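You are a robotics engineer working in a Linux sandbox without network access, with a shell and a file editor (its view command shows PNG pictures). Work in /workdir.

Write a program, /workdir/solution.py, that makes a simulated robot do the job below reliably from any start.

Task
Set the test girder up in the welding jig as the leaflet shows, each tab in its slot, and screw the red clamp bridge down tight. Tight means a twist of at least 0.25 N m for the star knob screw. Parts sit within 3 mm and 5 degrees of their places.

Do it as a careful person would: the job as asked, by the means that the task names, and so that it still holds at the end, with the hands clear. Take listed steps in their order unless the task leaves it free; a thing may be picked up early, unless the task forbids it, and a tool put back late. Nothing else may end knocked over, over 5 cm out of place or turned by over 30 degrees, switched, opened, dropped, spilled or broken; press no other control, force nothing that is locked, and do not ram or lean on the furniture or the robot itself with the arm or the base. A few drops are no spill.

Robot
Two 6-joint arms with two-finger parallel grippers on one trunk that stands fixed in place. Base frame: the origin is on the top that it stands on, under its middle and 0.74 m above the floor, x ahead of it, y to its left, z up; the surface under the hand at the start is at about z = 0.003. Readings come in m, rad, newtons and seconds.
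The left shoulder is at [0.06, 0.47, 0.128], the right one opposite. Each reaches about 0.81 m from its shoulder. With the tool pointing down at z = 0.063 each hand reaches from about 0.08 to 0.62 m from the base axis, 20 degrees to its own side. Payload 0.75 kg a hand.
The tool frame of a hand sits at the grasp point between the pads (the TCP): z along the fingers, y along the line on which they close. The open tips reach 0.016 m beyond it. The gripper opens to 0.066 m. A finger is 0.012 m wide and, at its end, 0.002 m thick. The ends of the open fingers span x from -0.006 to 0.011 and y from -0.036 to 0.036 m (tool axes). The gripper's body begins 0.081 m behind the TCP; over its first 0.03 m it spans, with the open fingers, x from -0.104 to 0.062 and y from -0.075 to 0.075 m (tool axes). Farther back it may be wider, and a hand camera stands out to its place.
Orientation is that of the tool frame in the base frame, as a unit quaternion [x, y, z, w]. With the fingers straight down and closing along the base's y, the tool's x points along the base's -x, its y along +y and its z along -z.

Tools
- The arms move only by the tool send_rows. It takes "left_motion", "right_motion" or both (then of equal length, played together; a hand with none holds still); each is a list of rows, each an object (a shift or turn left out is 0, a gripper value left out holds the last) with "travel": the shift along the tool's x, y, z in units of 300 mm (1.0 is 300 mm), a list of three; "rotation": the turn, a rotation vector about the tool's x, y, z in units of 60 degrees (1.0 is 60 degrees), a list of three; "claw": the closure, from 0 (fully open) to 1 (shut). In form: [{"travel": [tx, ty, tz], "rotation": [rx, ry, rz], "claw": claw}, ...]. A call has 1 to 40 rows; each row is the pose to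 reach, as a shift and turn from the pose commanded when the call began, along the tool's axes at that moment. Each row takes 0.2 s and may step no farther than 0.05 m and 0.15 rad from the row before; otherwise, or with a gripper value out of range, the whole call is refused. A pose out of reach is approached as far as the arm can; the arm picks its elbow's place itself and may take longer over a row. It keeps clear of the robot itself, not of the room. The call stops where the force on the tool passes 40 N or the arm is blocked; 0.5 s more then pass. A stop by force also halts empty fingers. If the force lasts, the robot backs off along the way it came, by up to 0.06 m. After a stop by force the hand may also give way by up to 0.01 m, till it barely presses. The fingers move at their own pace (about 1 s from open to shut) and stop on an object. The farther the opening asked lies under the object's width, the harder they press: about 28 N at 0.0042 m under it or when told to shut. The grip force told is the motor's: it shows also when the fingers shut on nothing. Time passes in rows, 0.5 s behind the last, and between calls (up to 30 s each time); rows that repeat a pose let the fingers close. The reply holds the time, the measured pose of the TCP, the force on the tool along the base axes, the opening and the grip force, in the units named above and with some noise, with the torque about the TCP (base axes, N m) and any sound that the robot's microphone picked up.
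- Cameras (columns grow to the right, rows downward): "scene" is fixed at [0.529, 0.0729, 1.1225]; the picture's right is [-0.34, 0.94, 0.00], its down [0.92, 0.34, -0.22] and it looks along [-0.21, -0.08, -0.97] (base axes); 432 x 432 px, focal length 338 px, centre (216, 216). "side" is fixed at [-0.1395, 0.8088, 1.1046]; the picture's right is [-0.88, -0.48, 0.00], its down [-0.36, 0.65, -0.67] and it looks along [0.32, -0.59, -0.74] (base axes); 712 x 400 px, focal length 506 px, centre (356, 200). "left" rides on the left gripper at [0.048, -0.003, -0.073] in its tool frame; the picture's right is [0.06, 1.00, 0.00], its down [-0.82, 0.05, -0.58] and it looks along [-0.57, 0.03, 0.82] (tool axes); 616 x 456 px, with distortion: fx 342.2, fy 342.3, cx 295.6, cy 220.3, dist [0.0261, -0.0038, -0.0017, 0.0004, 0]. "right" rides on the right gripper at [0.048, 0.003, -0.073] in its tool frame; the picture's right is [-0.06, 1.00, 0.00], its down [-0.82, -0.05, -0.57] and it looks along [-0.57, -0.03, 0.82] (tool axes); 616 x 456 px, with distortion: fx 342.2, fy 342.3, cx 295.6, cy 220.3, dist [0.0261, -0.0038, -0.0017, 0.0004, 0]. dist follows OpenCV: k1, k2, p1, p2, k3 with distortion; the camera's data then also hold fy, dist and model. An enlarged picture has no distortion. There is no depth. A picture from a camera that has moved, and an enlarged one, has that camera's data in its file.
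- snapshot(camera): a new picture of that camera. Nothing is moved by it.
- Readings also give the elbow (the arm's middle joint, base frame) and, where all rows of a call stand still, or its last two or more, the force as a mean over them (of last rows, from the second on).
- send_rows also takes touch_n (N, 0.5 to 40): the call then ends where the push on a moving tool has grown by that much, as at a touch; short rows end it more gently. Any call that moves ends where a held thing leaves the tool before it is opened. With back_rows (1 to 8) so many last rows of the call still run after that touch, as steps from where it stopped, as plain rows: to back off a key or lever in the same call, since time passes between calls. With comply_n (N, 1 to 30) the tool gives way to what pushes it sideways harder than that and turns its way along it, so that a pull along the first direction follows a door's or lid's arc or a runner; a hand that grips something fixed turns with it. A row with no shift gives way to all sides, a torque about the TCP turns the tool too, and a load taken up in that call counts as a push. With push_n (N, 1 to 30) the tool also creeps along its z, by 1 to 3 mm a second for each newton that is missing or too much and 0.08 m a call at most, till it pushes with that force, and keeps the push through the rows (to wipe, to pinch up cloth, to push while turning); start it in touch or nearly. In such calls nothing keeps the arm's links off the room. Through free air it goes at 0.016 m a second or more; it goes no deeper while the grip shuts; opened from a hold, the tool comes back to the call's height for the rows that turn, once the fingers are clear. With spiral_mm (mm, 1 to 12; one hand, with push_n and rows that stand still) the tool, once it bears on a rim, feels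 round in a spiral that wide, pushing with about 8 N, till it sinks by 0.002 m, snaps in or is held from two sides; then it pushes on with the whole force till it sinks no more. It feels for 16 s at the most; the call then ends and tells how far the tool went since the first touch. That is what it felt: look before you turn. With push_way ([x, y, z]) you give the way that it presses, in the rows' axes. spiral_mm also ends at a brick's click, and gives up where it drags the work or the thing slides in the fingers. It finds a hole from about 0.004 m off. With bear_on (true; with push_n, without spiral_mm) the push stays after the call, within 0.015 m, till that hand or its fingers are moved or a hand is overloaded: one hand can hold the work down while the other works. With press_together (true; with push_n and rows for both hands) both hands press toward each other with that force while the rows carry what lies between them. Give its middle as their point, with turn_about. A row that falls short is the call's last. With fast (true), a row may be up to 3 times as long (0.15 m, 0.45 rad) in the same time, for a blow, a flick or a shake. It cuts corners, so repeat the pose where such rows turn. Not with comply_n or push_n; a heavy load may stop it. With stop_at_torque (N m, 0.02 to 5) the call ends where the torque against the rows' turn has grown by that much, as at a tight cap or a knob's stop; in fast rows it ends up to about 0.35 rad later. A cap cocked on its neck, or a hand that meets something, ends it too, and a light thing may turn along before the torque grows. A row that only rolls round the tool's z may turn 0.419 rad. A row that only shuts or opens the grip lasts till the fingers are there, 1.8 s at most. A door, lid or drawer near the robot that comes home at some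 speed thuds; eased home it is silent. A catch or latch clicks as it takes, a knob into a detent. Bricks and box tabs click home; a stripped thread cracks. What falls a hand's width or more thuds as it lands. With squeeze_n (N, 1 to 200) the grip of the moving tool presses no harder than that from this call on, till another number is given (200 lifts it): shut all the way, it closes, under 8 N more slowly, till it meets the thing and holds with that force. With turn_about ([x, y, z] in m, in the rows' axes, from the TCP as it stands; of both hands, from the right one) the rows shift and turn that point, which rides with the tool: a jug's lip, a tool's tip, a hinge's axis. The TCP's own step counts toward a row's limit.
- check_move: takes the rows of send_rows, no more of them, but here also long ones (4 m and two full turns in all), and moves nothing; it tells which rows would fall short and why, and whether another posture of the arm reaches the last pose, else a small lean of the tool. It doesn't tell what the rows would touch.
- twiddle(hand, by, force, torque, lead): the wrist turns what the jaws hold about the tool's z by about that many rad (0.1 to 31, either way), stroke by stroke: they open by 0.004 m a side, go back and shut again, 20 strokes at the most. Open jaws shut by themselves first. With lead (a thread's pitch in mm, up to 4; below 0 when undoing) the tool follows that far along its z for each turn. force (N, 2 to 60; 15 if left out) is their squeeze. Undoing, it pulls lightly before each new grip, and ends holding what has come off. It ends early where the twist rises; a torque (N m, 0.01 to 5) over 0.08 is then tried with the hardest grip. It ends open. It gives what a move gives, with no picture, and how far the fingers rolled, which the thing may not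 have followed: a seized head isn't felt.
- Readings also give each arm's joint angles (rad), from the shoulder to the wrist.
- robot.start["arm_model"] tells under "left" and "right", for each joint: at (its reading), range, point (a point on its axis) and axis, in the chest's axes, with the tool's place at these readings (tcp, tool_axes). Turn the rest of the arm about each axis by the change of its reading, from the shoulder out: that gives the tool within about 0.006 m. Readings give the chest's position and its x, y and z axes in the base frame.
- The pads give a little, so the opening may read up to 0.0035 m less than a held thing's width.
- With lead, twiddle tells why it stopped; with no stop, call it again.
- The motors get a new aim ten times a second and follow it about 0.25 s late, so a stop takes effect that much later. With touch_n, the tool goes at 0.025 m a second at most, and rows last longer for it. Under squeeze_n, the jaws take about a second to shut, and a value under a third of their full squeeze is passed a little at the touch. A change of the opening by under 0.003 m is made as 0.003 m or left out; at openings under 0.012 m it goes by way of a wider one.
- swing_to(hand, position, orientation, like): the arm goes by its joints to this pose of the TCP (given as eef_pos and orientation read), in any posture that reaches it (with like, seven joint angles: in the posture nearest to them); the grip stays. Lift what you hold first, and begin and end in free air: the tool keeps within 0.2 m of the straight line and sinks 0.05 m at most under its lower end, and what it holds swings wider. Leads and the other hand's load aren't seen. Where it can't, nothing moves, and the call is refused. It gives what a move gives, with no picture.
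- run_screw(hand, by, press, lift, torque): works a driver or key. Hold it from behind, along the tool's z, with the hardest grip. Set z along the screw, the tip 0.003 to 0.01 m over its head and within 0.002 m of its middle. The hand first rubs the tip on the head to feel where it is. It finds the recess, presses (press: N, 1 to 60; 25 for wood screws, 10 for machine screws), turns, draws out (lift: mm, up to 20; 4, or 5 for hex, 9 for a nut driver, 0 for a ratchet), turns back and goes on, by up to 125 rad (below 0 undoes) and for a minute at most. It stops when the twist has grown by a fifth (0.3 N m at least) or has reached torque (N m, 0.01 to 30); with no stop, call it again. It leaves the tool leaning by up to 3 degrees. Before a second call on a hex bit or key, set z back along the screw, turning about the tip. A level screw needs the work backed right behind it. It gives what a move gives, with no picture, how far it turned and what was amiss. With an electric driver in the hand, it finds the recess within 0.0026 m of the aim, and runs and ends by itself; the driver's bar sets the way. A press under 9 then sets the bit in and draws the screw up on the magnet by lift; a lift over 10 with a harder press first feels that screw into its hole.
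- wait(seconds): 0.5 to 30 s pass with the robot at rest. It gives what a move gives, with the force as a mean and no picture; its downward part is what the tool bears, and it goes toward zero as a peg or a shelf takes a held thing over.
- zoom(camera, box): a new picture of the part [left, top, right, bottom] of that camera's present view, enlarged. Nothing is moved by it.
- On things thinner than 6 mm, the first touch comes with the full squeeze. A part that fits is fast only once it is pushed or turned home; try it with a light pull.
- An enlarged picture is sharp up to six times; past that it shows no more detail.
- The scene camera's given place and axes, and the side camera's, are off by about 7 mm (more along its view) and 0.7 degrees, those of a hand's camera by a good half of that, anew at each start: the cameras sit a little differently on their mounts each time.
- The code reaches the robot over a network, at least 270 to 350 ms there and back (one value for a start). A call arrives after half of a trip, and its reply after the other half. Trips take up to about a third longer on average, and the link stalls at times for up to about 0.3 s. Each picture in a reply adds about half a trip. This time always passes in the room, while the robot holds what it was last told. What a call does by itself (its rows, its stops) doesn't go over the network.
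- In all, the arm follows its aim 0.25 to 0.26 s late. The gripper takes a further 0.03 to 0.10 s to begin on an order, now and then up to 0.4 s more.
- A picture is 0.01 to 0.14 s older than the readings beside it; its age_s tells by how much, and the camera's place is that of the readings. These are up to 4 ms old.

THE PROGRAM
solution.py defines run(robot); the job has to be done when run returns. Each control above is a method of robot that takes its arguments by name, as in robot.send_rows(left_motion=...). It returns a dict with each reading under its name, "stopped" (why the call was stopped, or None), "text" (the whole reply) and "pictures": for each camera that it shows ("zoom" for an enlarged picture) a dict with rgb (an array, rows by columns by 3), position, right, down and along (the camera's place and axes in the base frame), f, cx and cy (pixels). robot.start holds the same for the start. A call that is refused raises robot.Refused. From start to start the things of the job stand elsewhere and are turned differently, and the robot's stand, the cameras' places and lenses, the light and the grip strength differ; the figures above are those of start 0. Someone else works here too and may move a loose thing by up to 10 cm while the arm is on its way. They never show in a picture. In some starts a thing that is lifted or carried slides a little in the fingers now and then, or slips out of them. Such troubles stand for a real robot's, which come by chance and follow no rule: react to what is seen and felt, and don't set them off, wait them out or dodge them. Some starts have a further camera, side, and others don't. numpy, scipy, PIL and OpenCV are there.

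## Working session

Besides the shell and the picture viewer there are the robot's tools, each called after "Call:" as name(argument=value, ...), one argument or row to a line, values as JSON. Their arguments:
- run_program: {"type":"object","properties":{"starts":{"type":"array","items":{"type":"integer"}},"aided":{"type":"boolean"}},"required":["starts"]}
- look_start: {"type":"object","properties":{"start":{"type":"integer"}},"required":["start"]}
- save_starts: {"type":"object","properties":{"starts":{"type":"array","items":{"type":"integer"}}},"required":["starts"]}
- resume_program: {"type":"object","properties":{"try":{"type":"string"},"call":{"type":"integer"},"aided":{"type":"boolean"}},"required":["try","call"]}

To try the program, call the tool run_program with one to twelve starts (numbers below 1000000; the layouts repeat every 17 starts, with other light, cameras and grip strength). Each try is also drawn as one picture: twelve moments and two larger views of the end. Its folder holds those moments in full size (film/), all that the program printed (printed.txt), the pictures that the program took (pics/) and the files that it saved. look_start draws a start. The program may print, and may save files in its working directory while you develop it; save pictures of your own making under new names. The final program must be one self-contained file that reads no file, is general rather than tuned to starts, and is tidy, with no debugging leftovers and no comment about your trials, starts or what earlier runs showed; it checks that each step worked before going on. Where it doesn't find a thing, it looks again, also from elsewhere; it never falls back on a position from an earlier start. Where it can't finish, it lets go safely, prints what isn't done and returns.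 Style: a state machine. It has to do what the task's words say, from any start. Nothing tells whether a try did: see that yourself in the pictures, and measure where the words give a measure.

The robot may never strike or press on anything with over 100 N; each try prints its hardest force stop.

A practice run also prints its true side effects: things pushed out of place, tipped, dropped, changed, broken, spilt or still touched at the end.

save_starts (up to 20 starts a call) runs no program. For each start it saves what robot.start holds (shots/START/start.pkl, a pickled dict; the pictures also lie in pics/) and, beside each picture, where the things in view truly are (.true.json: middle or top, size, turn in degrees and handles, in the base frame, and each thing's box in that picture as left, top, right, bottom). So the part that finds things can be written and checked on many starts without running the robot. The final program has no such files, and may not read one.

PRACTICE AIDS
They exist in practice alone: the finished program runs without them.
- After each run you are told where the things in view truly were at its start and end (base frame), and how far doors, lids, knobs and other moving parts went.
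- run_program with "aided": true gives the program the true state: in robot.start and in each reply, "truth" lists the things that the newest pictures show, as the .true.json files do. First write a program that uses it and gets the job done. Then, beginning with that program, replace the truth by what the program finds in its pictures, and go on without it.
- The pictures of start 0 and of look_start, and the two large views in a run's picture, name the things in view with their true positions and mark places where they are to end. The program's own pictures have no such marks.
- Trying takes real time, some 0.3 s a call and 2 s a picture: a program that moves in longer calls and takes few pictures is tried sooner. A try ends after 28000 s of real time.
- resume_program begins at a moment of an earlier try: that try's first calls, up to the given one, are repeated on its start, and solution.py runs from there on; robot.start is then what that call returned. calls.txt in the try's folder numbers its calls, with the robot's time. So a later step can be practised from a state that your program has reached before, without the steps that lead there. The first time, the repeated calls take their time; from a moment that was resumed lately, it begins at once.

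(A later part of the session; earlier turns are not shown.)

```bash
cd /workdir; cat src/d_vision.py
```

```text
from c_models import *  # dev

# ---------------------------------------------------------------- pictures


def tint(paint, rgb):
    """How strongly colours show a paint; only differences and thresholds have a meaning."""
    r, g, b = np.moveaxis(np.asarray(rgb, np.float32), -1, 0)
    top = np.maximum(np.maximum(r, g), b) + 20
    if paint == YELLOW:
        return (np.minimum(r, g) - b) / top
    if paint == GREEN:
        return (g - np.maximum(r, b)) / top * 1.5
    if paint == RED:
        return (r - np.maximum(g, b)) / top
    if paint == WOOD:
        return (r - b) / top
    return -0.4 * np.log(top)


def bearing(vectors):
    return np.arctan2(vectors[:, 1], vectors[:, 0])


def contrast(change):
    grey = change.mean(-1, keepdims=True)
    return np.sqrt(grey[..., 0] ** 2 + 3 * ((change - grey) ** 2).mean(-1))


class View:
    """One picture with its camera; `pose` is the best guess of where that camera was, `cov` its covariance."""

    def __init__(self, picture):
        self.rgb = picture["rgb"].astype(np.float32)
        self.height, self.width = self.rgb.shape[:2]
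        self.focal = np.array([picture["f"], picture.get("fy", picture["f"])])
        self.centre = np.array([picture["cx"], picture["cy"]]) - 0.5
        self.dist = np.array(picture.get("dist", np.zeros(5)), float)
        self.given = pose(picture["position"], axes_from(picture["down"], picture["along"]))
        self.pose, self.cov = self.given, None
        self.smooth = cv2.GaussianBlur(self.rgb, (0, 0), 0.6)
        self.dark = np.percentile(tint(BLACK, self.smooth[::4, ::4]), 25) + 0.3
        self.grain = float(np.median(contrast(np.diff(self.smooth[::4, ::2], axis=1)))) / 2
        self.blind = []

    @property
    def eye(self):
        return self.pose[:3, 3]

    @property
    def near(self):
        return self.eye[2] < 0.6

    def doubt_at(self, point):
        """The covariance that the doubt about the camera's pose gives to a thing at a point."""
        return repivot(self.cov, self.eye, point)

    def project(self, points):
        p = apply(inv(self.pose), points)
        depth = p[..., 2]
        x, y = np.moveaxis(np.clip(p[..., :2] / np.maximum(depth, 1e-4)[..., None], -2, 2), -1, 0)
        k1, k2, p1, p2, k3 = self.dist
        r2 = x * x + y * y
        gain = 1 + r2 * (k1 + r2 * (k2 + r2 * k3))
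        bent = np.stack([x * gain + 2 * p1 * x * y + p2 * (r2 + 2 * x * x),
                         y * gain + p1 * (r2 + 2 * y * y) + 2 * p2 * x * y], -1)
        return np.where(depth[..., None] > 0.01, bent * self.focal + self.centre, -1e4)

    def on_level(self, pixels, z):
        flat = (np.reshape(pixels, (-1, 1, 2)) - self.centre) / self.focal
        flat = cv2.undistortPoints(flat.astype(float), np.eye(3), self.dist)[:, 0]
        rays = np.column_stack([flat, np.ones(len(flat))]) @ self.pose[:3, :3].T
        return self.eye + rays * ((z - self.eye[2]) / np.minimum(rays[:, 2], -1e-3))[:, None]

    def inside(self, pixels, border=3):
        return ((pixels > border) & (pixels < (self.width - 1 - border, self.height - 1 - border))).all(-1)

    def colours(self, pixels):
        if not pixels.size:
            return np.zeros((0, 3))
        grid = np.atleast_2d(pixels[..., 0]).astype(np.float32), np.atleast_2d(pixels[..., 1]).astype(np.float32)
        out = cv2.remap(self.smooth, *grid, cv2.INTER_LINEAR, borderMode=cv2.BORDER_REPLICATE)
        return out.reshape(pixels.shape[:-1] + (3,))

    def shows(self, paint, rgb):
        """Which of these colours of the picture may be the paint."""
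        return tint(paint, rgb) > {PLAIN: -np.inf, YELLOW: 0.33, GREEN: 0.15, BLACK: self.dark}.get(paint, 0.245)

    def sees(self, points, others=()):
        """Which points are in the picture and not hidden."""
        seen = self.inside(self.project(points))
        for bodies, grown in ((self.blind, 1.5 * MM), (others, -0.25 * MM)):
            for body in bodies:
                seen[seen] = ~body.hides(self.eye, points[seen], grown)
        return seen


def mosaic(whole, tiles, factor):
    """One sharp view from a picture and enlarged parts of it."""
    lens = np.array([[whole["f"], 0, whole["cx"]], [0, whole.get("fy", whole["f"]), whole["cy"]], [0, 0, 1]])
    flat = cv2.undistort(whole["rgb"], lens, np.array(whole.get("dist", np.zeros(5)), float))
    rgb = cv2.resize(flat, None, fx=factor, fy=factor, interpolation=cv2.INTER_CUBIC).astype(np.float32)
    for tile in tiles:
        scale = whole["f"] * factor / tile["f"]
        shift = np.array([whole["cx"], whole["cy"]]) * factor - 0.5 - (np.array([tile["cx"], tile["cy"]]) - 0.5) * scale
        layers = np.dstack([tile["rgb"], np.ones(tile["rgb"].shape[:2])]).astype(np.float32)
        layers = cv2.warpAffine(layers, np.column_stack([np.eye(2) * scale, shift]), rgb.shape[1::-1])
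        covered = layers[..., 3] > 0.9
        patch = layers[covered][:, :3] / layers[covered][:, 3:]
        rgb[covered] = patch * np.median((rgb[covered][::7] + 1) / (patch[::7] + 1), axis=0)
    return View(dict(whole, rgb=rgb, f=lens[0, 0] * factor, fy=lens[1, 1] * factor, cx=whole["cx"] * factor,
                     cy=whole["cy"] * factor, dist=np.zeros(5)))


def edge_rows(view, bodies):
    """Edge samples that face the camera: point, tangent, inward, paint, weight, pitch."""
    rows = []
    for body in bodies:
        s = body.shape.outline(apply(inv(body.pose), view.eye))
        turn = body.pose[:3, :3].T
        rows.append(np.column_stack([apply(body.pose, s[:, :3]), s[:, 3:6] @ turn, s[:, 6:9] @ turn, s[:, 9:]]))
    return np.vstack(rows)


def drawn(view, rows):
    """Where edge samples lie in a picture, their inward normals there, their weights and their lengths."""
    pixels, ahead, within = view.project(rows[:, :3] + np.stack([0 * rows[:, 3:6], rows[:, 3:6], rows[:, 6:9]]) * 1e-5)
    along = (ahead - pixels) / 1e-5
    normal = units(along)[:, ::-1] * (1, -1)
    normal *= np.where(((within - pixels) * normal).sum(1) < 0, -1, 1)[:, None]
    length = np.linalg.norm(along, axis=1) * rows[:, 11]
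    return pixels, normal, rows[:, 10] * np.clip(length, 0.3, 6) / 6, length


class Edges:
    """The visible edge samples of some bodies, and the pictures' steps of colour near each of them."""

    def __init__(self, views, bodies, others):
        parts = []
        for number, view in enumerate(views):
            rows = edge_rows(view, bodies)
            rows = rows[view.sees(rows[:, :3], list(bodies) + list(others))]
            pixels, normal, weight, length = drawn(view, rows)
            pull = ((view.project(rows[:, :3] + np.eye(3)[:, None] * 1e-5) - pixels) * normal).sum(2).T / 1e-5
            parts.append((rows, pixels, normal, weight, length, pull, np.full(len(rows), number)))
        rows, self.pixels, self.normal, self.weight, self.length, self.pull, self.source = map(np.concatenate, zip(*parts))
        self.views, self.points, self.paint = views, rows[:, :3], rows[:, 9]

    def slopes(self, pivot):
        """How far each sample moves across its edge, in pixels, for a nudge about the pivot."""
        return np.hstack([self.pull, np.cross(self.points - pivot, self.pull)])

    def search(self, reach, taken=()):
        """Find the strongest steps within `reach` pixels: their offsets and how well each suits its edge.

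        Steps count little where they lie along the edges of other things, as a view's map in `taken` has them.
        """
        steps = np.arange(-reach - 3, reach + 3.01, 0.5 if reach < 8 else 1.0)
        stride = steps[1] - steps[0]
        line = self.pixels[:, None] + steps[:, None] * self.normal[:, None]
        apart = np.clip(self.length / 3, 0.75, 2)[:, None, None]
        along = self.normal[:, None, ::-1] * (1, -1) * apart
        strips, inside = np.zeros((5, *line.shape[:2], 3), np.float32), np.zeros(line.shape[:2], bool)
        grain = np.zeros((len(line), 1))
        for number in set(self.source):
            rows, view = self.source == number, self.views[number]
            strips[:, rows] = [view.colours(line[rows] + k * along[rows]) for k in range(-2, 3)]
            inside[rows], grain[rows] = view.inside(line[rows], 1), view.grain
        profile = strips.mean(0)
        k = round(1 / stride)
        across = contrast(np.roll(profile, -k, 1) - np.roll(profile, k, 1)) / 2
        lengthwise = contrast(np.tensordot(np.arange(-2, 3) / 10, strips, 1) / apart)
        before, after = np.roll(across, 1, 1), np.roll(across, -1, 1)
        level = 0.4 + 0.9 * grain + 0.018 * profile.mean(2)
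        clean = np.maximum(across - 1.5 * lengthwise, 0) ** 2
        quality = clean / (clean + level ** 2) * (0.7 + 0.3 * clean / (clean + 16 * level ** 2))
        quality *= (across >= before) & (across > after) & (np.abs(steps) <= reach) & inside
        for paint in set(self.paint) - {PLAIN}:
            rows = self.paint == paint
            shade = tint(paint, profile[rows])
            rise = np.roll(shade, -2 * k, 1) - np.roll(shade, 2 * k, 1)
            quality[rows] *= np.clip(0.1 + rise / 0.15, 0.1, 1)
        for number, ways in enumerate(taken):
            rows = self.source == number
            cells = np.rint(line[rows]).astype(int).clip(0, np.array(ways.shape[::-1]) - 1)
            along = np.abs(np.sin(ways[cells[..., 1], cells[..., 0]] - bearing(self.normal[rows])[:, None])) < 0.3
            quality[rows] *= np.where(along, 0.35, 1)
        best = np.argsort(-quality, axis=1)[:, :4 + reach // 5]
        fine = 0.5 * (before - after) / np.minimum(before - 2 * across + after, -1e-6)
        self.offset = np.take_along_axis(steps + np.clip(fine, -0.5, 0.5) * stride, best, 1)
        self.quality = np.take_along_axis(quality, best, 1)

    def match(self, moved, blur):
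        """For samples moved across their edges: how well each is borne out, and the offset it is drawn to."""
        fit = self.quality * np.exp(-0.5 * ((self.offset - moved[:, None]) / blur) ** 2)
        best = fit.argmax(1)[:, None]
        return np.take_along_axis(fit, best, 1)[:, 0], np.take_along_axis(self.offset, best, 1)[:, 0]

    def table(self, rows, reach, blur):
        grid = np.arange(-reach, reach + 1)
        fit = self.quality[rows, :, None] * np.exp(-0.5 * ((self.offset[rows, :, None] - grid) / blur) ** 2)
        return np.pad(fit.max(1) * self.weight[rows, None], ((0, 0), (1, 1))).astype(np.float32)


class Fit:
    """The nudge about `pivot` that lays some bodies on pictures, and its covariance.

    Of the `extent` of edges in sight an `amount` is borne out, which is its `support`; `merit` is a log-likelihood.
    """

    def __init__(self, pivot, cov):
        self.pivot, self.cov, self.step = pivot, cov, np.zeros(6)
        self.support = self.amount = self.extent = self.strain = 0.0
        self.merit = -math.inf

    def moved(self, at):
        return nudged(at, self.step, self.pivot)

    def unmoved(self, at):
        return inv(self.moved(np.eye(4))) @ at


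def spread(shift, turn, axes=np.eye(3)):
    """A covariance of nudges from standard deviations in mm and degrees along the given axes."""
    both = np.kron(np.eye(2), axes)
    return both @ np.diag(np.r_[np.ones(3) * shift * MM, np.ones(3) * turn * DEG] ** 2) @ both.T


def repivot(cov, old, new):
    carry = np.eye(6)
    carry[:3, 3:] = np.cross(np.eye(3), new - old).T
    return carry @ cov @ carry.T


def align(views, bodies, others, pivot, cov, taken=()):
    """Nudge the bodies, as one and within the covariance, until their edges lie on those of the views."""
    fit = Fit(pivot, cov)
    root = np.linalg.cholesky(cov + np.eye(6) * 1e-14)
    guess, reach = np.zeros(6), 0
    for stage, blurs in enumerate([(2.5, 2, 1.5, 1.2, 1), (1.5, 1.2, 1, 1), (1.5, 1.2, 1, 1), (1, 0.8, 0.8, 0.8)]):
        if stage == 1 and reach < 6:
            continue
        edges = Edges(views, [Body(b.shape, fit.moved(b.pose)) for b in bodies], others)
        if len(edges.points) < 8:
            return Fit(pivot, cov)
        slopes = edges.slopes(pivot + fit.step[:3]) @ root
        reach = (int(np.clip(2.7 * np.percentile(np.linalg.norm(slopes, axis=1), 80), 4, 40)), reach, 5, 3)[stage]
        edges.search(reach, taken)
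        starts = (scattered_starts(edges, slopes, reach) if stage == 0 else
                  sliding_starts(edges, slopes, guess, reach) if stage == 1 else [guess])
        _, guess, firmness, borne = max((refine(edges, slopes, guess, s, blurs) for s in starts), key=lambda t: t[0])
        fit.step = root @ guess
    fit.cov = root @ np.linalg.inv(firmness) @ root.T
    fit.amount, fit.extent = float(edges.weight @ borne), float(edges.weight.sum())
    fit.support, fit.strain = fit.amount / fit.extent, norm(guess)
    fit.merit = 2 * (fit.amount - 0.3 * fit.extent) - (guess @ guess + np.linalg.slogdet(firmness)[1]) / 2
    return fit


def promising(edges, slopes, base, pool, reach, blur, most):
    """The best few of a pool of nudges that differ from each other; nudges are in standard deviations."""
    rows = np.random.default_rng(0).permutation(len(slopes))[:350]
    moved = (pool - base).astype(np.float32) @ slopes[rows].T.astype(np.float32)
    cells = np.clip(np.rint(moved).astype(int) + reach + 1, 0, 2 * reach + 2)
    score = edges.table(rows, reach, blur)[np.arange(len(rows)), cells].sum(1) * len(slopes) / len(rows)
    kept = []
    for i in np.argsort((pool ** 2).sum(1) / 2 - score)[:200]:
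        if len(kept) < most and (np.abs(cells[kept] - cells[i]).mean(1) > 0.7 * blur).all():
            kept.append(i)
    return pool[kept]


def scattered_starts(edges, slopes, reach):
    rng = np.random.default_rng(0)
    pool = np.vstack([np.zeros(6), rng.normal(size=(300 if reach < 7 else 2500, 6))])
    for blur, width, most in ((max(1.5, reach / 7), 0.3, 25), (max(1.3, reach / 14), 0.12, 12)):
        pool = promising(edges, slopes, 0, pool, reach, blur, most)
        pool = np.vstack([pool, np.repeat(pool, 40, 0) + rng.normal(size=(40 * len(pool), 6)) * width])
    return promising(edges, slopes, 0, pool, reach, 1.3, 6)


def sliding_starts(edges, slopes, guess, reach):
    """Nudges along each of the ways in which a fit can slide while most of its edges stay where they are."""
    ways = np.linalg.eigh(slopes.T @ (slopes * edges.weight[:, None]))[1].T
    lines = [guess + np.outer(np.r_[-3:-0.2:0.08, 0.25:3:0.08], way) for way in np.vstack([ways, np.eye(6)[:3]])]
    return [guess] + [start for line in lines for start in promising(edges, slopes, guess, line, reach, 1.3, 1)]


def refine(edges, slopes, base, guess, blurs):
    for blur in blurs:
        borne, target = edges.match(slopes @ (guess - base), blur)
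        weight = edges.weight * borne / 0.7 ** 2
        firmness = np.eye(6) + slopes.T @ (slopes * weight[:, None])
        guess = np.linalg.solve(firmness, slopes.T @ (weight * (target + slopes @ base)))
    borne, _ = edges.match(slopes @ (guess - base), 1.2)
    return edges.weight @ borne - 0.5 * guess @ guess, guess, firmness, borne


# ---------------------------------------------------------------- finding things anywhere in a picture

def overall(borne, weight, paint):
    """For each row of `borne`, the mean support of some edge samples; both plain and painted ones have to be borne out."""
    groups = np.stack([paint == PLAIN, paint != PLAIN], -1) * weight[..., None].astype(np.float32)
    sums = groups.sum(-2, keepdims=True) + 1e-9
    return np.exp((np.log(borne @ (groups / sums) + 0.01) * sums).sum(-1) / sums.sum(-1))


class Chart:
    """For each paint and each of 16 directions, a coarse map of how well the picture shows such an edge."""

    RIM = 160

    def __init__(self, view, shrink):
        self.shrink = min(1.0, shrink)
        small = cv2.resize(view.rgb, None, fx=self.shrink, fy=self.shrink, interpolation=cv2.INTER_AREA)
        self.rgb = cv2.GaussianBlur(small, (0, 0), 0.6)

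    def cells(self, pixels):
        return np.rint((pixels + 0.5) * self.shrink - 0.5).astype(int)

    def layers(self, paint):
        if paint == PLAIN:
            down, right = np.gradient(self.rgb, axis=(0, 1))
            strongest = (down ** 2 + right ** 2).argmax(2)[..., None]
            down, right = (np.take_along_axis(part, strongest, 2)[..., 0] for part in (down, right))
            level = 2.5 + 0.04 * self.rgb.mean(2)
        else:
            down, right = np.gradient(tint(paint, self.rgb))
            level = 0.04
        size = np.hypot(down, right) + 1e-9
        strength = size ** 2 / (size ** 2 + level ** 2) * 255
        out = []
        for way in np.arange(16) * math.pi / 8:
            facing = (right * math.cos(way) + down * math.sin(way)) / size
            layer = (strength * (facing if paint == PLAIN else np.maximum(facing, 0)) ** 8).astype(np.uint8)
            out.append(np.pad(cv2.GaussianBlur(layer, (0, 0), 0.7), self.RIM))
        return out


@functools.cache
def sketch(shape, way):
    """Some of the edge samples that a shape shows toward a direction."""
    eye = shape.middle + unit(way) * max(0.5, 6 * shape.radius)
    rows = shape.outline(eye)
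    rows = np.vstack([rows[~shape.hides(eye, rows[:, :3])], np.zeros(12)])
    return rows[np.linspace(0, len(rows) - 1, 80).astype(int)]


def sketches(view, shape, poses):
    """The sketches of a shape at many poses, as rows in the base frame."""
    turns, places = poses[:, :3, :3], poses[:, None, :3, 3]
    ways = np.rint(units(((view.eye - places) @ turns)[:, 0] - shape.middle) * 12)
    rows = np.array([sketch(shape, tuple(way)) for way in ways.tolist()])
    points, tangents, inward = (rows[..., i:i + 3] @ turns.transpose(0, 2, 1) for i in (0, 3, 6))
    return np.concatenate([points + places, tangents, inward, rows[..., 9:]], -1)


def hunt(view, shape, spot, rests, centre, radius, others, paint=None, levels=(0.0,), most=12):
    """The likeliest poses of a shape that lies within the radius of a place, the best first."""
    step = float(np.clip(shape.radius / 38, 2 * MM, 4.5 * MM))
    distance = norm(view.eye - centre)
    chart = Chart(view, distance / view.focal[0] / step)
    paints = sorted(set(shape.samples[:, 15]) | {PLAIN} | {flank[4] for flank in shape.flanks})
    maps = np.array([chart.layers(p) for p in paints])
    strides = np.array(maps.strides)
    allowed = cv2.dilate(view.shows(shape.paint if paint is None else paint, chart.rgb).astype(np.uint8), np.ones((3, 3)))
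    pixels = (np.argwhere(allowed)[:, ::-1] + 0.5) / chart.shrink - 0.5
    found = []
    for (rest, period), level in itertools.product(rests if len(pixels) else (), levels):
        places = view.on_level(pixels, level + apply(rest, spot)[2])
        places = places[(np.linalg.norm((places - centre)[:, :2], axis=1) < radius) & (np.abs(places[:, 0] - 0.33) < 0.45)]
        places = places[view.sees(places, others)]
        hull = apply(rest, shape.hull)
        stride = min(20 * DEG, 3.5 * step / np.linalg.norm(hull[:, :2], axis=1).max())
        turned = np.array([yawed(Z * level, yaw) @ rest for yaw in np.arange(0, max(period, 1e-3), stride)])
        side = distance * min(1 / 9, 3 * step / np.ptp(hull[:, 2]))
        patches = np.unique(np.floor(places[:, :2] / side), axis=0, return_inverse=True)[1].ravel()
        for patch in range(patches.max() + 1 if len(places) else 0):
            group = places[patches == patch]
            middle = group.mean(0)
            poses = pose(middle * (1, 1, 0)) @ turned
            rows = sketches(view, shape, poses).reshape(-1, 12)
            where, normal, weight, _ = drawn(view, rows)
            reach = np.rint((where - view.project(middle)) * chart.shrink).clip(1 - chart.RIM, chart.RIM - 1)
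            way = np.rint(bearing(normal) * 8 / math.pi) % 16
            offsets = np.column_stack([np.searchsorted(paints, rows[:, 9]), way, reach[:, ::-1]]) @ strides
            cells = (chart.cells(view.project(group)) + chart.RIM) @ strides[:1:-1]
            borne = maps.ravel()[cells[:, None] + offsets.astype(int).reshape(len(poses), 1, -1)]
            score = overall(borne, weight.reshape(len(poses), -1), rows[:, 9].reshape(len(poses), -1)) / 255
            for _ in range(2):
                leader = score.max(0).argmax()
                for k in np.argsort(-score.max(1))[:8]:
                    found.append((score[k].max(), shifted(poses[k], group[score[k].argmax()] - middle)))
                score[:, np.linalg.norm(group - group[leader], axis=1) < 25 * MM] = 0
    kept = []
    for score, guess in sorted(found, key=lambda entry: -entry[0]):
        if len(kept) == most or score < 0.05:
            break
        place = apply(guess, spot)
        near = [k for k in kept if norm((apply(k, spot) - place)[:2]) < max(20 * MM, shape.radius / 5)]
        if len(near) < 3 and all(np.abs(k[:3, :3] - guess[:3, :3]).max() > 0.3 for k in near):
            kept.append(guess)
    return kept


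def explained(view, bodies):
    """A map with the bearings of the known bodies' edges on their pixels, and no number elsewhere."""
    ways = np.full((view.height, view.width), np.nan, np.float32)
    edges = Edges([view], [body for body in bodies if len(body.shape.samples)], [])
    along = edges.normal[:, ::-1] * (1, -1) * edges.length[:, None] / 2
    for a, b, way in zip(*np.rint([edges.pixels - along, edges.pixels + along]).astype(int), bearing(edges.normal)):
        cv2.line(ways, a, b, way, 3)
    return ways


def credit(views, body, others, taken):
    """How well all views bear a body out, from 0 to 1, by its colour and by edges that are not taken by others."""
    tallies = []
    for view, ways in zip(views, taken):
        edges = Edges([view], [body], others)
        if len(edges.points) >= 8:
            edges.search(3)
            borne = edges.match(np.zeros(len(edges.points)), 1.2)[0]
            weight = edges.weight * np.where(np.isnan(ways[tuple(np.rint(edges.pixels).astype(int).T[::-1])]), 1, 0.1)
            share = weight.sum() / drawn(view, edge_rows(view, [body]))[2].sum()
            doubled = np.exp(2j * bearing(edges.normal))
            crosswise = weight * ((doubled / (weight @ doubled)).real < 0)
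            filling = apply(body.pose, body.shape.filling)
            painted = view.shows(body.shape.paint, view.colours(view.project(filling[view.sees(filling, others)])))
            tallies.append((share, share * math.log(overall(borne[None], weight, edges.paint)[0]),
                            crosswise @ borne, crosswise.sum(), painted.sum(), painted.size))
    if not tallies:
        return 0.0
    share, logarithm, crosswise, all_crosswise, painted, all_painted = np.sum(tallies, axis=0)
    merit = math.exp(logarithm / share) * min(1.0, share / (0.45 * min(2, len(views))))
    if body.shape.paint != PLAIN:
        return merit * min(1.0, painted / (0.6 * all_painted + 1e-9))
    return min(merit, 1.3 * crosswise / (all_crosswise + 1))


def ring_pairs(view, jig=None):
    """The jig's coloured rings in its own frame and their pixels, by their pattern; a rough pose narrows the search."""
    model = np.array(DISC_HOLES + INSERTS + [STUD_HOLE]) @ (1, 1j) * MM
    pixels, green = [], []
    for paint in (YELLOW, GREEN):
        outlines, _ = cv2.findContours(view.shows(paint, view.smooth).astype(np.uint8), cv2.RETR_EXTERNAL,
                                       cv2.CHAIN_APPROX_NONE)
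        for outline in outlines:
            outline = outline[:, 0].astype(float)
            size = np.ptp(view.on_level(outline, JIG_TOP)[:, :2], axis=0)
            if size.min() > 11 * MM and size.max() < 36 * MM:
                pixels.append((outline.min(0) + outline.max(0)) / 2)
                green.append(paint == GREEN)
    if len(pixels) < 5:
        return None
    pixels = np.array(pixels)
    seen = view.on_level(pixels, JIG_TOP)[:, :2] @ (1, 1j)
    unlike = np.array(green) != (np.arange(9) == 8)[:, None]
    best = (0, None)
    for a, b in itertools.combinations(range(9), 2):
        turn = (seen[None] - seen[:, None]) / (model[b] - model[a])
        fair = (np.abs(np.abs(turn) - 1) < (0.06 if jig is None else 0.25)) & ~unlike[a][:, None] & ~unlike[b]
        if jig is not None:
            fair &= np.abs(np.angle(turn / (jig[0, 0] + 1j * jig[1, 0]))) < 40 * DEG
        for i, j in np.argwhere(fair):
            miss = np.abs((seen[i] + turn[i, j] * (model - model[a]))[:, None] - seen) + unlike
            score = np.exp(-(miss.min(1) / ((5 if jig is None else 12) * MM)) ** 2)
            if score.sum() > best[0]:
                best = (score.sum(), score > 0.1, miss.argmin(1))
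    if best[0] < 5:
        return None
    _, good, match = best
    return np.column_stack([model.real, model.imag, np.zeros(9)])[good], pixels[match[good]]


def fit_points(view, points, pixels, pivot, cov):
    """The nudge, within the covariance, that lays points on their pixels."""
    fit = Fit(pivot, cov)

    def miss(step):
        return (view.project(apply(nudged(np.eye(4), step, pivot), points)) - pixels).ravel() / 1.5

    for _ in range(8):
        error = miss(fit.step)
        slopes = np.column_stack([(miss(fit.step + 1e-6 * axis) - error) / 1e-6 for axis in np.eye(6)])
        fit.cov = np.linalg.inv(np.linalg.inv(cov) + slopes.T @ slopes)
        fit.step = fit.cov @ slopes.T @ (slopes @ fit.step - error)
    return fit
```

```bash
cd /workdir; cat src/e_arm.py
```

```text
from d_vision import *  # dev

# ---------------------------------------------------------------- one arm

OPEN = 66 * MM
STAGE = 6.5 * MM
PINCH = np.array([4, 0, 12]) * MM
WAIST_INWARD, WAIST_OUTWARD = 1.345, 1.13
# Standard deviations of what is unknown: joint offsets, sag, the base's shift and tilt, the camera's mount.
FAULTS = np.r_[np.array([3, 3, 3, 3, 3, 6, 0.2, 0.2, 0.4, 0.4]) * DEG, np.array([20, 20, 4]) * MM, 0.6 * DEG,
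               0.6 * DEG, np.full(3, 3 * MM), np.full(3, 0.4 * DEG)]
# How far the command leads a joint that comes to rest going down, and going up; what each N m on the shoulder adds.
FRICTION = np.array([(-2.3, -12, -12, -2, -5.5, -2), (2.5, 10, 2, 3, 2, 2.3)]) * 1e-3
DROOP = np.array([(0, -4.6, 0, 0, 0, 0), (0, -2.3, 0, 0, 0, 0)]) * 1e-3


class Arm:
    """Moves one arm, and learns where its camera and fingers truly are for given joint readings."""

    def __init__(self, robot, hand):
        self.robot, self.hand = robot, hand
        self.chain = Chain(robot.start["arm_model"][hand], np.array(robot.start["chest position"]))
        self.side = np.sign(self.chain.shoulder[1])
        self.footing = self.chain.shoulder * (1, 1, 0)
        self.foot = Body(ARM_BASE, pose(self.footing))
        self.limits = self.chain.range.copy()
        self.limits[0] = sorted((-self.side * WAIST_INWARD, self.side * WAIST_OUTWARD))
        self.limits[4, 0] = 0.12
        self.limits[2, 0] = self.chain.crook + 0.15
        self.sightings, self.load, self.hold = [], None, None
        self.read(robot.start)
        self.command, self.friction, self.heading, self.unsure = self.q, FRICTION.copy(), np.ones(6, int), 0.0
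        self.lens = View(robot.start["pictures"][hand])
        self.mount = inv(read_pose(robot.start, hand)) @ self.lens.given
        self.eye, self.eye_cov = self.mount, spread(3, 0.3)
        self.believe(np.zeros(len(FAULTS)), np.diag(FAULTS ** 2))
        outward = rot(Z * self.side * 62 * DEG)
        self.rest = self.chain.inverse(pose(self.foot.place + outward @ (0.3, 0, 0.25), outward @ rot(Y * math.pi)))

    def read(self, reply):
        self.reading = list(reply[self.hand + "_joint angles"])
        q = self.chain.inverse(read_pose(reply, self.hand), self.chain.joints(self.reading))
        self.q = self.chain.joints(self.reading) if q is None else q
        self.width = reply[self.hand + "_gripper_width"]
        self.twist = -read_pose(reply, self.hand)[:3, 2] @ reply[self.hand + "_torque"]
        if self.load:
            self.load.pose = self.tool() @ self.hold

    # -- the learnt model

    def believe(self, faults, cov):
        self.faults, self.cov = faults, cov
        self.base = nudged(np.eye(4), np.r_[faults[10:15], 0], self.chain.shoulder)
        self.bracket = nudged(self.mount, faults[15:])
        self.foot.pose = pose(self.footing + faults[10:13] * (1, 1, 0))

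    def weights(self, q):
        """The rough torque of gravity on the four middle joints."""
        upper, fore = self.chain.upper * math.sin(q[1] + self.chain.crook), self.chain.fore * math.sin(q[1] + q[2])
        c, s, roll, pitch = math.cos(q[1] + q[2]), math.sin(q[1] + q[2]), q[3], q[4]
        hand = 0.81 * (c * math.cos(roll) * math.sin(pitch) + s * math.cos(pitch))
        return np.array([20 * upper + 12.5 * fore + hand, 12.5 * fore + hand,
                         -0.81 * s * math.sin(roll) * math.sin(pitch),
                         0.81 * (c * math.sin(pitch) + s * math.cos(roll) * math.cos(pitch))])

    def offsets(self, q):
        return self.faults[:6] + np.r_[0, self.faults[6:10] * self.weights(q), 0]

    def camera(self, q):
        return self.base @ self.chain.forward(q + self.offsets(q)) @ self.bracket

    def tool(self, q=None):
        return self.camera(self.q if q is None else q) @ inv(self.eye)

    def slopes(self, q):
        """How the camera's pose changes with each of the faults."""
        flange, points, axes = self.chain.frames(q + self.offsets(q))
        flange, points, axes = self.base @ flange, apply(self.base, points), axes @ self.base[:3, :3].T
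        eye = apply(flange, self.bracket[:3, 3])
        joints = np.vstack([np.cross(axes, eye - points).T, axes.T])
        tilts = np.vstack([np.cross([X, Y], eye - self.chain.shoulder).T, np.eye(3)[:, :2]])
        return np.hstack([joints, joints[:, 1:5] * self.weights(q), np.eye(6)[:, :3], tilts,
                          np.kron(np.eye(2), flange[:3, :3])])

    def doubt(self, q):
        """The covariance of the camera's pose."""
        slopes = self.slopes(q)
        return slopes @ self.cov @ slopes.T + (spread(1.5, 0.4) if self.load else spread(0.6, 0.15))

    def trim(self, view):
        """Make the model agree, hereabouts, with a view whose pose has been found from a fixture."""
        self.base = view.pose @ inv(self.camera(view.q)) @ self.base

    def untrim(self):
        self.believe(self.faults, self.cov)

    def learn(self, view, cov):
        """Take in a view whose pose has been found from a fixture."""
        self.untrim()
        self.sightings.append((view.q, view.pose, np.linalg.inv(cov + spread(0.25, 0.06))))
        for _ in range(3 if len(self.sightings) < 6 else 1):
            firmness, pull = np.diag(FAULTS ** -2), -self.faults / FAULTS ** 2
            for q, seen, weight in self.sightings:
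                slopes, miss = self.slopes(q), gap(self.camera(q), seen)
                weight = weight / max(1.0, miss @ weight @ miss / 40) if len(self.sightings) > 5 else weight
                firmness = firmness + slopes.T @ weight @ slopes
                pull = pull + slopes.T @ weight @ miss
            cov = np.linalg.inv(firmness)
            self.believe(self.faults + cov @ pull, cov)

    def learn_fingers(self, view):
        """Find from their outline where the fingers lie before the camera."""
        view.blind = []
        tool = view.pose @ inv(self.eye)
        turn = np.kron(np.eye(2), tool[:3, :3])
        fit = align([view], self.fingers(tool, self.width), [], view.eye, turn @ self.eye_cov @ turn.T)
        if fit.support > 0.4:
            self.eye = inv(fit.moved(tool)) @ view.pose
            self.eye_cov = turn.T @ fit.cov @ turn + spread(0.2, 0.03)
        return fit.support > 0.4

    def solve(self, tool, margin=0.06, exact=True):
        """The joint readings that bring the true tool to a pose, or None."""
        q = self.chain.inverse(inv(self.base) @ tool @ self.eye @ inv(self.bracket))
        if q is None:
            return None
        q = q - (self.offsets(q - self.faults[:6]) if exact else self.faults[:6])
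        q[5] = wrap(q[5])
        return q if self.margin(q) >= margin else None

    def margin(self, q):
        return float(min((q - self.limits[:, 0]).min(), (self.limits[:, 1] - q).min()))

    def joints_for(self, tool):
        q = self.solve(tool, 0.0)
        if q is None:
            raise Trouble(f"a pose is out of the {self.hand} arm's reach")
        return q

    # -- its bodies

    @staticmethod
    def fingers(tool, width):
        return [Body(shape, tool @ pose(Y * side * width / 2)) for side, shape in FINGERS.items()]

    def links(self, q):
        """The tool's pose, and the palm, the forearm and the upper arm."""
        flange, points, axes = self.chain.frames(q + self.offsets(q))
        tool = self.base @ flange @ self.bracket @ inv(self.eye)
        limbs = [Body(shape, self.base @ pose(points[i], axes_from(axes[1], points[i + 1] - points[i])))
                 for shape, i in ((FOREARM, 2), (UPPER_ARM, 1))]
        return tool, [Body(PALM, tool)] + limbs

    def bodies(self, q=None, width=None):
        tool, links = self.links(self.q if q is None else q)
        return self.fingers(tool, self.width if width is None else width) + links

    def guarded(self, q, width):
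        """Whether the robot, going by its readings, would find the hand too near to the arm's foot."""
        tool = self.chain.forward(q)
        if norm(tool[:3, 3] - self.footing) > 0.3:
            return False
        points = np.vstack([apply(body.pose, body.shape.cloud) for body in self.fingers(tool, width) + [Body(PALM, tool)]])
        return (np.linalg.norm((points - self.footing)[points[:, 2] < GUARD_HEIGHT, :2], axis=1) < GUARD_RADIUS).any()

    # -- its camera

    def look(self, target=None, size=0.1):
        """A view of the hand's camera; with a target, enlarged to about that size round it."""
        self.lens.pose = self.camera(self.q)
        frame = np.array([self.lens.width, self.lens.height])
        share = 1 if target is None else max(0.2, size * self.lens.focal[1] / norm(target - self.lens.eye) / frame[1])
        if share > 0.85:
            picture = self.robot.snapshot(camera=self.hand)["pictures"][self.hand]
        else:
            corner = np.clip(self.lens.project(target) - frame * share / 2, 0, frame * (1 - share))
            box = [int(v) for v in np.r_[corner, corner + frame * share]]
            picture = self.robot.zoom(camera=self.hand, box=box)["pictures"]["zoom"]
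        view = View(picture)
        q = self.chain.inverse(view.given @ inv(self.mount), self.q)
        view.q = self.q if q is None else q
        view.pose, view.cov = self.camera(view.q), self.doubt(view.q)
        view.blind = self.fingers(view.pose @ inv(self.eye), self.width)
        return view

    # -- its moves

    def send(self, commands, claw=None, **options):
        """Play rows that lead through commanded joint angles; returns why they were cut short, if they were."""
        reply = None
        for first in range(0, len(commands), 40):
            back = inv(self.chain.forward(self.command))
            steps = [back @ self.chain.forward(q) for q in commands[first:first + 40]]
            rows = [{"travel": (step[:3, 3] / 0.3).tolist(), "rotation": (rotvec(step[:3, :3]) / (60 * DEG)).tolist(),
                     **({} if claw is None else {"claw": claw})} for step in steps]
            reply = self.robot.send_rows(**{self.hand + "_motion": rows}, **options)
            self.command = commands[first + len(rows) - 1]
            self.read(reply)
            cut = reply["stopped"] or ("out of reach" in reply["text"] and "out of reach")
            if cut or "push_n" in options:
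                self.sync()
                return cut or None
        return None

    def leads(self, q):
        """How far the command has to lead each joint, going down and going up."""
        return self.friction + DROOP * self.weights(q)[0]

    def aim(self, q):
        return q + self.leads(q)[self.heading, range(6)]

    def sync(self):
        """Give the robot a whole command for where the arm is; rows only tell it changes."""
        self.command = self.q + self.leads(self.q).mean(0)
        at = self.chain.forward(self.command)
        with contextlib.suppress(self.robot.Refused):
            self.read(self.robot.swing_to(hand=self.hand, position=at[:3, 3].tolist(), like=self.reading,
                                          orientation=Rotation.from_matrix(at[:3, :3]).as_quat().tolist()))

    def relax(self):
        """Stop pressing on whatever the tool touches."""
        self.send([self.q + self.leads(self.q).mean(0)] * 2)

    def play(self, commands):
        cut = self.send(commands + commands[-1:])
        if cut:
            raise Trouble(f"the {self.hand} arm stopped: {cut}")

    def follow(self, waypoints, stride=0.04, last_stride=None):
        """Go through joint waypoints, with each command ahead of its joint by that joint's friction."""
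        before, commands = self.heading.copy(), [self.command]
        here, turned, last = self.q, self.q, np.zeros(6)
        for q in waypoints:
            heading = np.where(np.abs(q - here) > 7e-4, q > here, self.heading).astype(int)
            turned = np.where(heading != self.heading, here, turned)
            self.heading = heading
            if last.any() and unit(last) @ unit(q - here) < 0.8:
                commands.append(commands[-1])
            for share in (0.15, 1):
                commands += self.between(commands[-1], self.aim(here + (q - here) * share),
                                         last_stride if last_stride and q is waypoints[-1] else stride)
            self.unsure += 1.5 * norm(q - here)
            here, last = q, q - here
        self.play(commands[1:])
        self.learn_friction(before, (self.q - turned) * (2 * self.heading - 1) > 1e-3)

    def learn_friction(self, before, moved):
        ahead, behind = (self.heading, range(6)), (1 - self.heading, range(6))
        self.unsure /= self.unsure + 1
        surprise = self.command - self.aim(self.q)
        surprise *= np.maximum(self.unsure, 1 - 5e-3 / np.maximum(np.abs(surprise), 1e-6)) * np.where(moved, 1, 0.7)
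        self.friction[ahead] += surprise
        self.friction[behind] += surprise * np.where(self.heading == before, 0.7, 0.3)
        self.friction += (FRICTION - self.friction) * 0.08
        band = np.maximum(self.friction[1] - self.friction[0], 0.5 * np.ptp(FRICTION, axis=0))
        self.friction[behind] = self.friction[ahead] + band * (1 - 2 * self.heading)

    def between(self, a, b, stride):
        count = 1
        while True:
            steps = [a + (b - a) * k / count for k in range(count + 1)]
            poses = [self.chain.forward(q) for q in steps]
            worst = max(max(norm(g[:3]) / stride, norm(g[3:]) / 0.13) for g in map(gap, poses, poses[1:]))
            if worst <= 1:
                return steps[1:]
            count = max(count + 1, int(count * worst))

    def line(self, *tools):
        """Joint waypoints along straight lines from where the tool is through the given poses."""
        out, here = [], self.tool()
        for tool in tools:
            step = gap(here, tool)
            count = int(max(norm(step[:3]) / 0.03, norm(step[3:]) / 0.15)) + 1
            out += [self.joints_for(blend(here, tool, k / count)) for k in range(1, count + 1)]
            here = tool
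        if np.abs(np.diff([self.q] + out, axis=0)).max() > 1.2:
            raise Trouble(f"the {self.hand} wrist would have to turn over")
        return out

    def miss(self, tool, way, points):
        """How far points that ride with the tool are from where that pose would have them: across a way, and along."""
        miss = apply(self.tool(), points) - apply(tool, points)
        return np.linalg.norm(np.cross(miss, way), axis=1).max(), float((miss @ way).mean())

    def reach(self, tool, within, stride=0.012):
        """Go straight to a pose, and on toward it while the tool stays short."""
        for _ in range(3):
            self.follow(self.line(tool), stride)
            if norm(self.tool()[:3, 3] - tool[:3, 3]) < within:
                break

    def poise(self, tool, way, points, within, back=10 * MM):
        """Come to a pose exactly: slowly, and with every joint last moving as it will on the way ahead."""
        q = self.joints_for(tool)
        behind = shifted(tool, -way * back)
        lean = self.joints_for(behind) - q
        lean = np.sign(lean + 1e-4) * np.maximum(np.abs(lean), np.array([3, 7, 5, 3, 4, 3]) * 1e-3)
        for _ in range(3):
            self.follow(self.line(behind)[:-1] + [q + lean, q + 0.75 * lean, q], 0.008, max(1.1 * MM, within))
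            across, along = self.miss(tool, way, points)
            if across < within and abs(along) < 2.5 * MM:
                break

    def advance(self, tool, way, beyond, firmness=1.0):
        """Go on to a pose and a little beyond, in stages so short that a blocked tool presses only lightly.

        Returns how far the tool stays short of the pose.
        """
        short = (tool[:3, 3] - self.tool()[:3, 3]) @ way
        while True:
            q = self.joints_for(shifted(tool, -way * max(short - firmness * STAGE, -beyond)))
            self.play(self.between(self.command, self.aim(q), 1.6 * MM))
            before, short = short, (tool[:3, 3] - self.tool()[:3, 3]) @ way
            if before - firmness * STAGE <= -beyond or before - short < 0.25 * STAGE or short < 0.5 * MM - beyond:
                return short

    def spread_fingers(self, width):
        self.send([self.command], claw=float(np.clip(1 - width / OPEN, 0, 1)))

    def take(self, part, hold):
        """Note that the fingers hold a part, whose pose in the tool's frame is `hold`; or none."""
        self.load, self.hold = part, hold
        self.unsure += 3

    def press(self, force, **options):
        """Push what is held straight down."""
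        return self.send([self.command] * 3, push_n=force, push_way=(-self.tool()[2, :3]).tolist(), **options)

    def roll(self, to, pace=0.4, **options):
        """Turn the last joint alone to an angle; returns why that was cut short, if it was."""
        start = self.command
        count = int(abs(to - start[5]) / pace) + 1
        commands = [np.r_[start[:5], angle] for angle in np.linspace(start[5], to, count + 1)[1:]] + [np.r_[start[:5], to]]
        batch = min(40, int(3 / pace))
        for first in range(0, count + 1, batch):
            cut = self.send(commands[first:first + batch], **options)
            if cut:
                return cut
        return None

    def slides(self):
        """Guesses at the held part's pose: as it was, or slid and turned between the pads, or pushed up there."""
        tool, part, guesses = self.tool(), self.load, []
        for scale, up, odds in ((0.25, 0, 0), (1.2, 0, 3), (1.2, 7, 5), (3, 0, 8)):
            slide = spread((3 * scale, 0.3, 3 * scale), np.array([0.3, 5, 0.3]) * scale + (0.6, 0, 0.6), tool[:3, :3])
            cov = part.spinless(repivot(slide, apply(tool, PINCH), part.spot)) + part.loose(0.3, 0.3)
            guesses.append((shifted(part.pose, Z * up * MM), cov, odds))
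        return guesses
```

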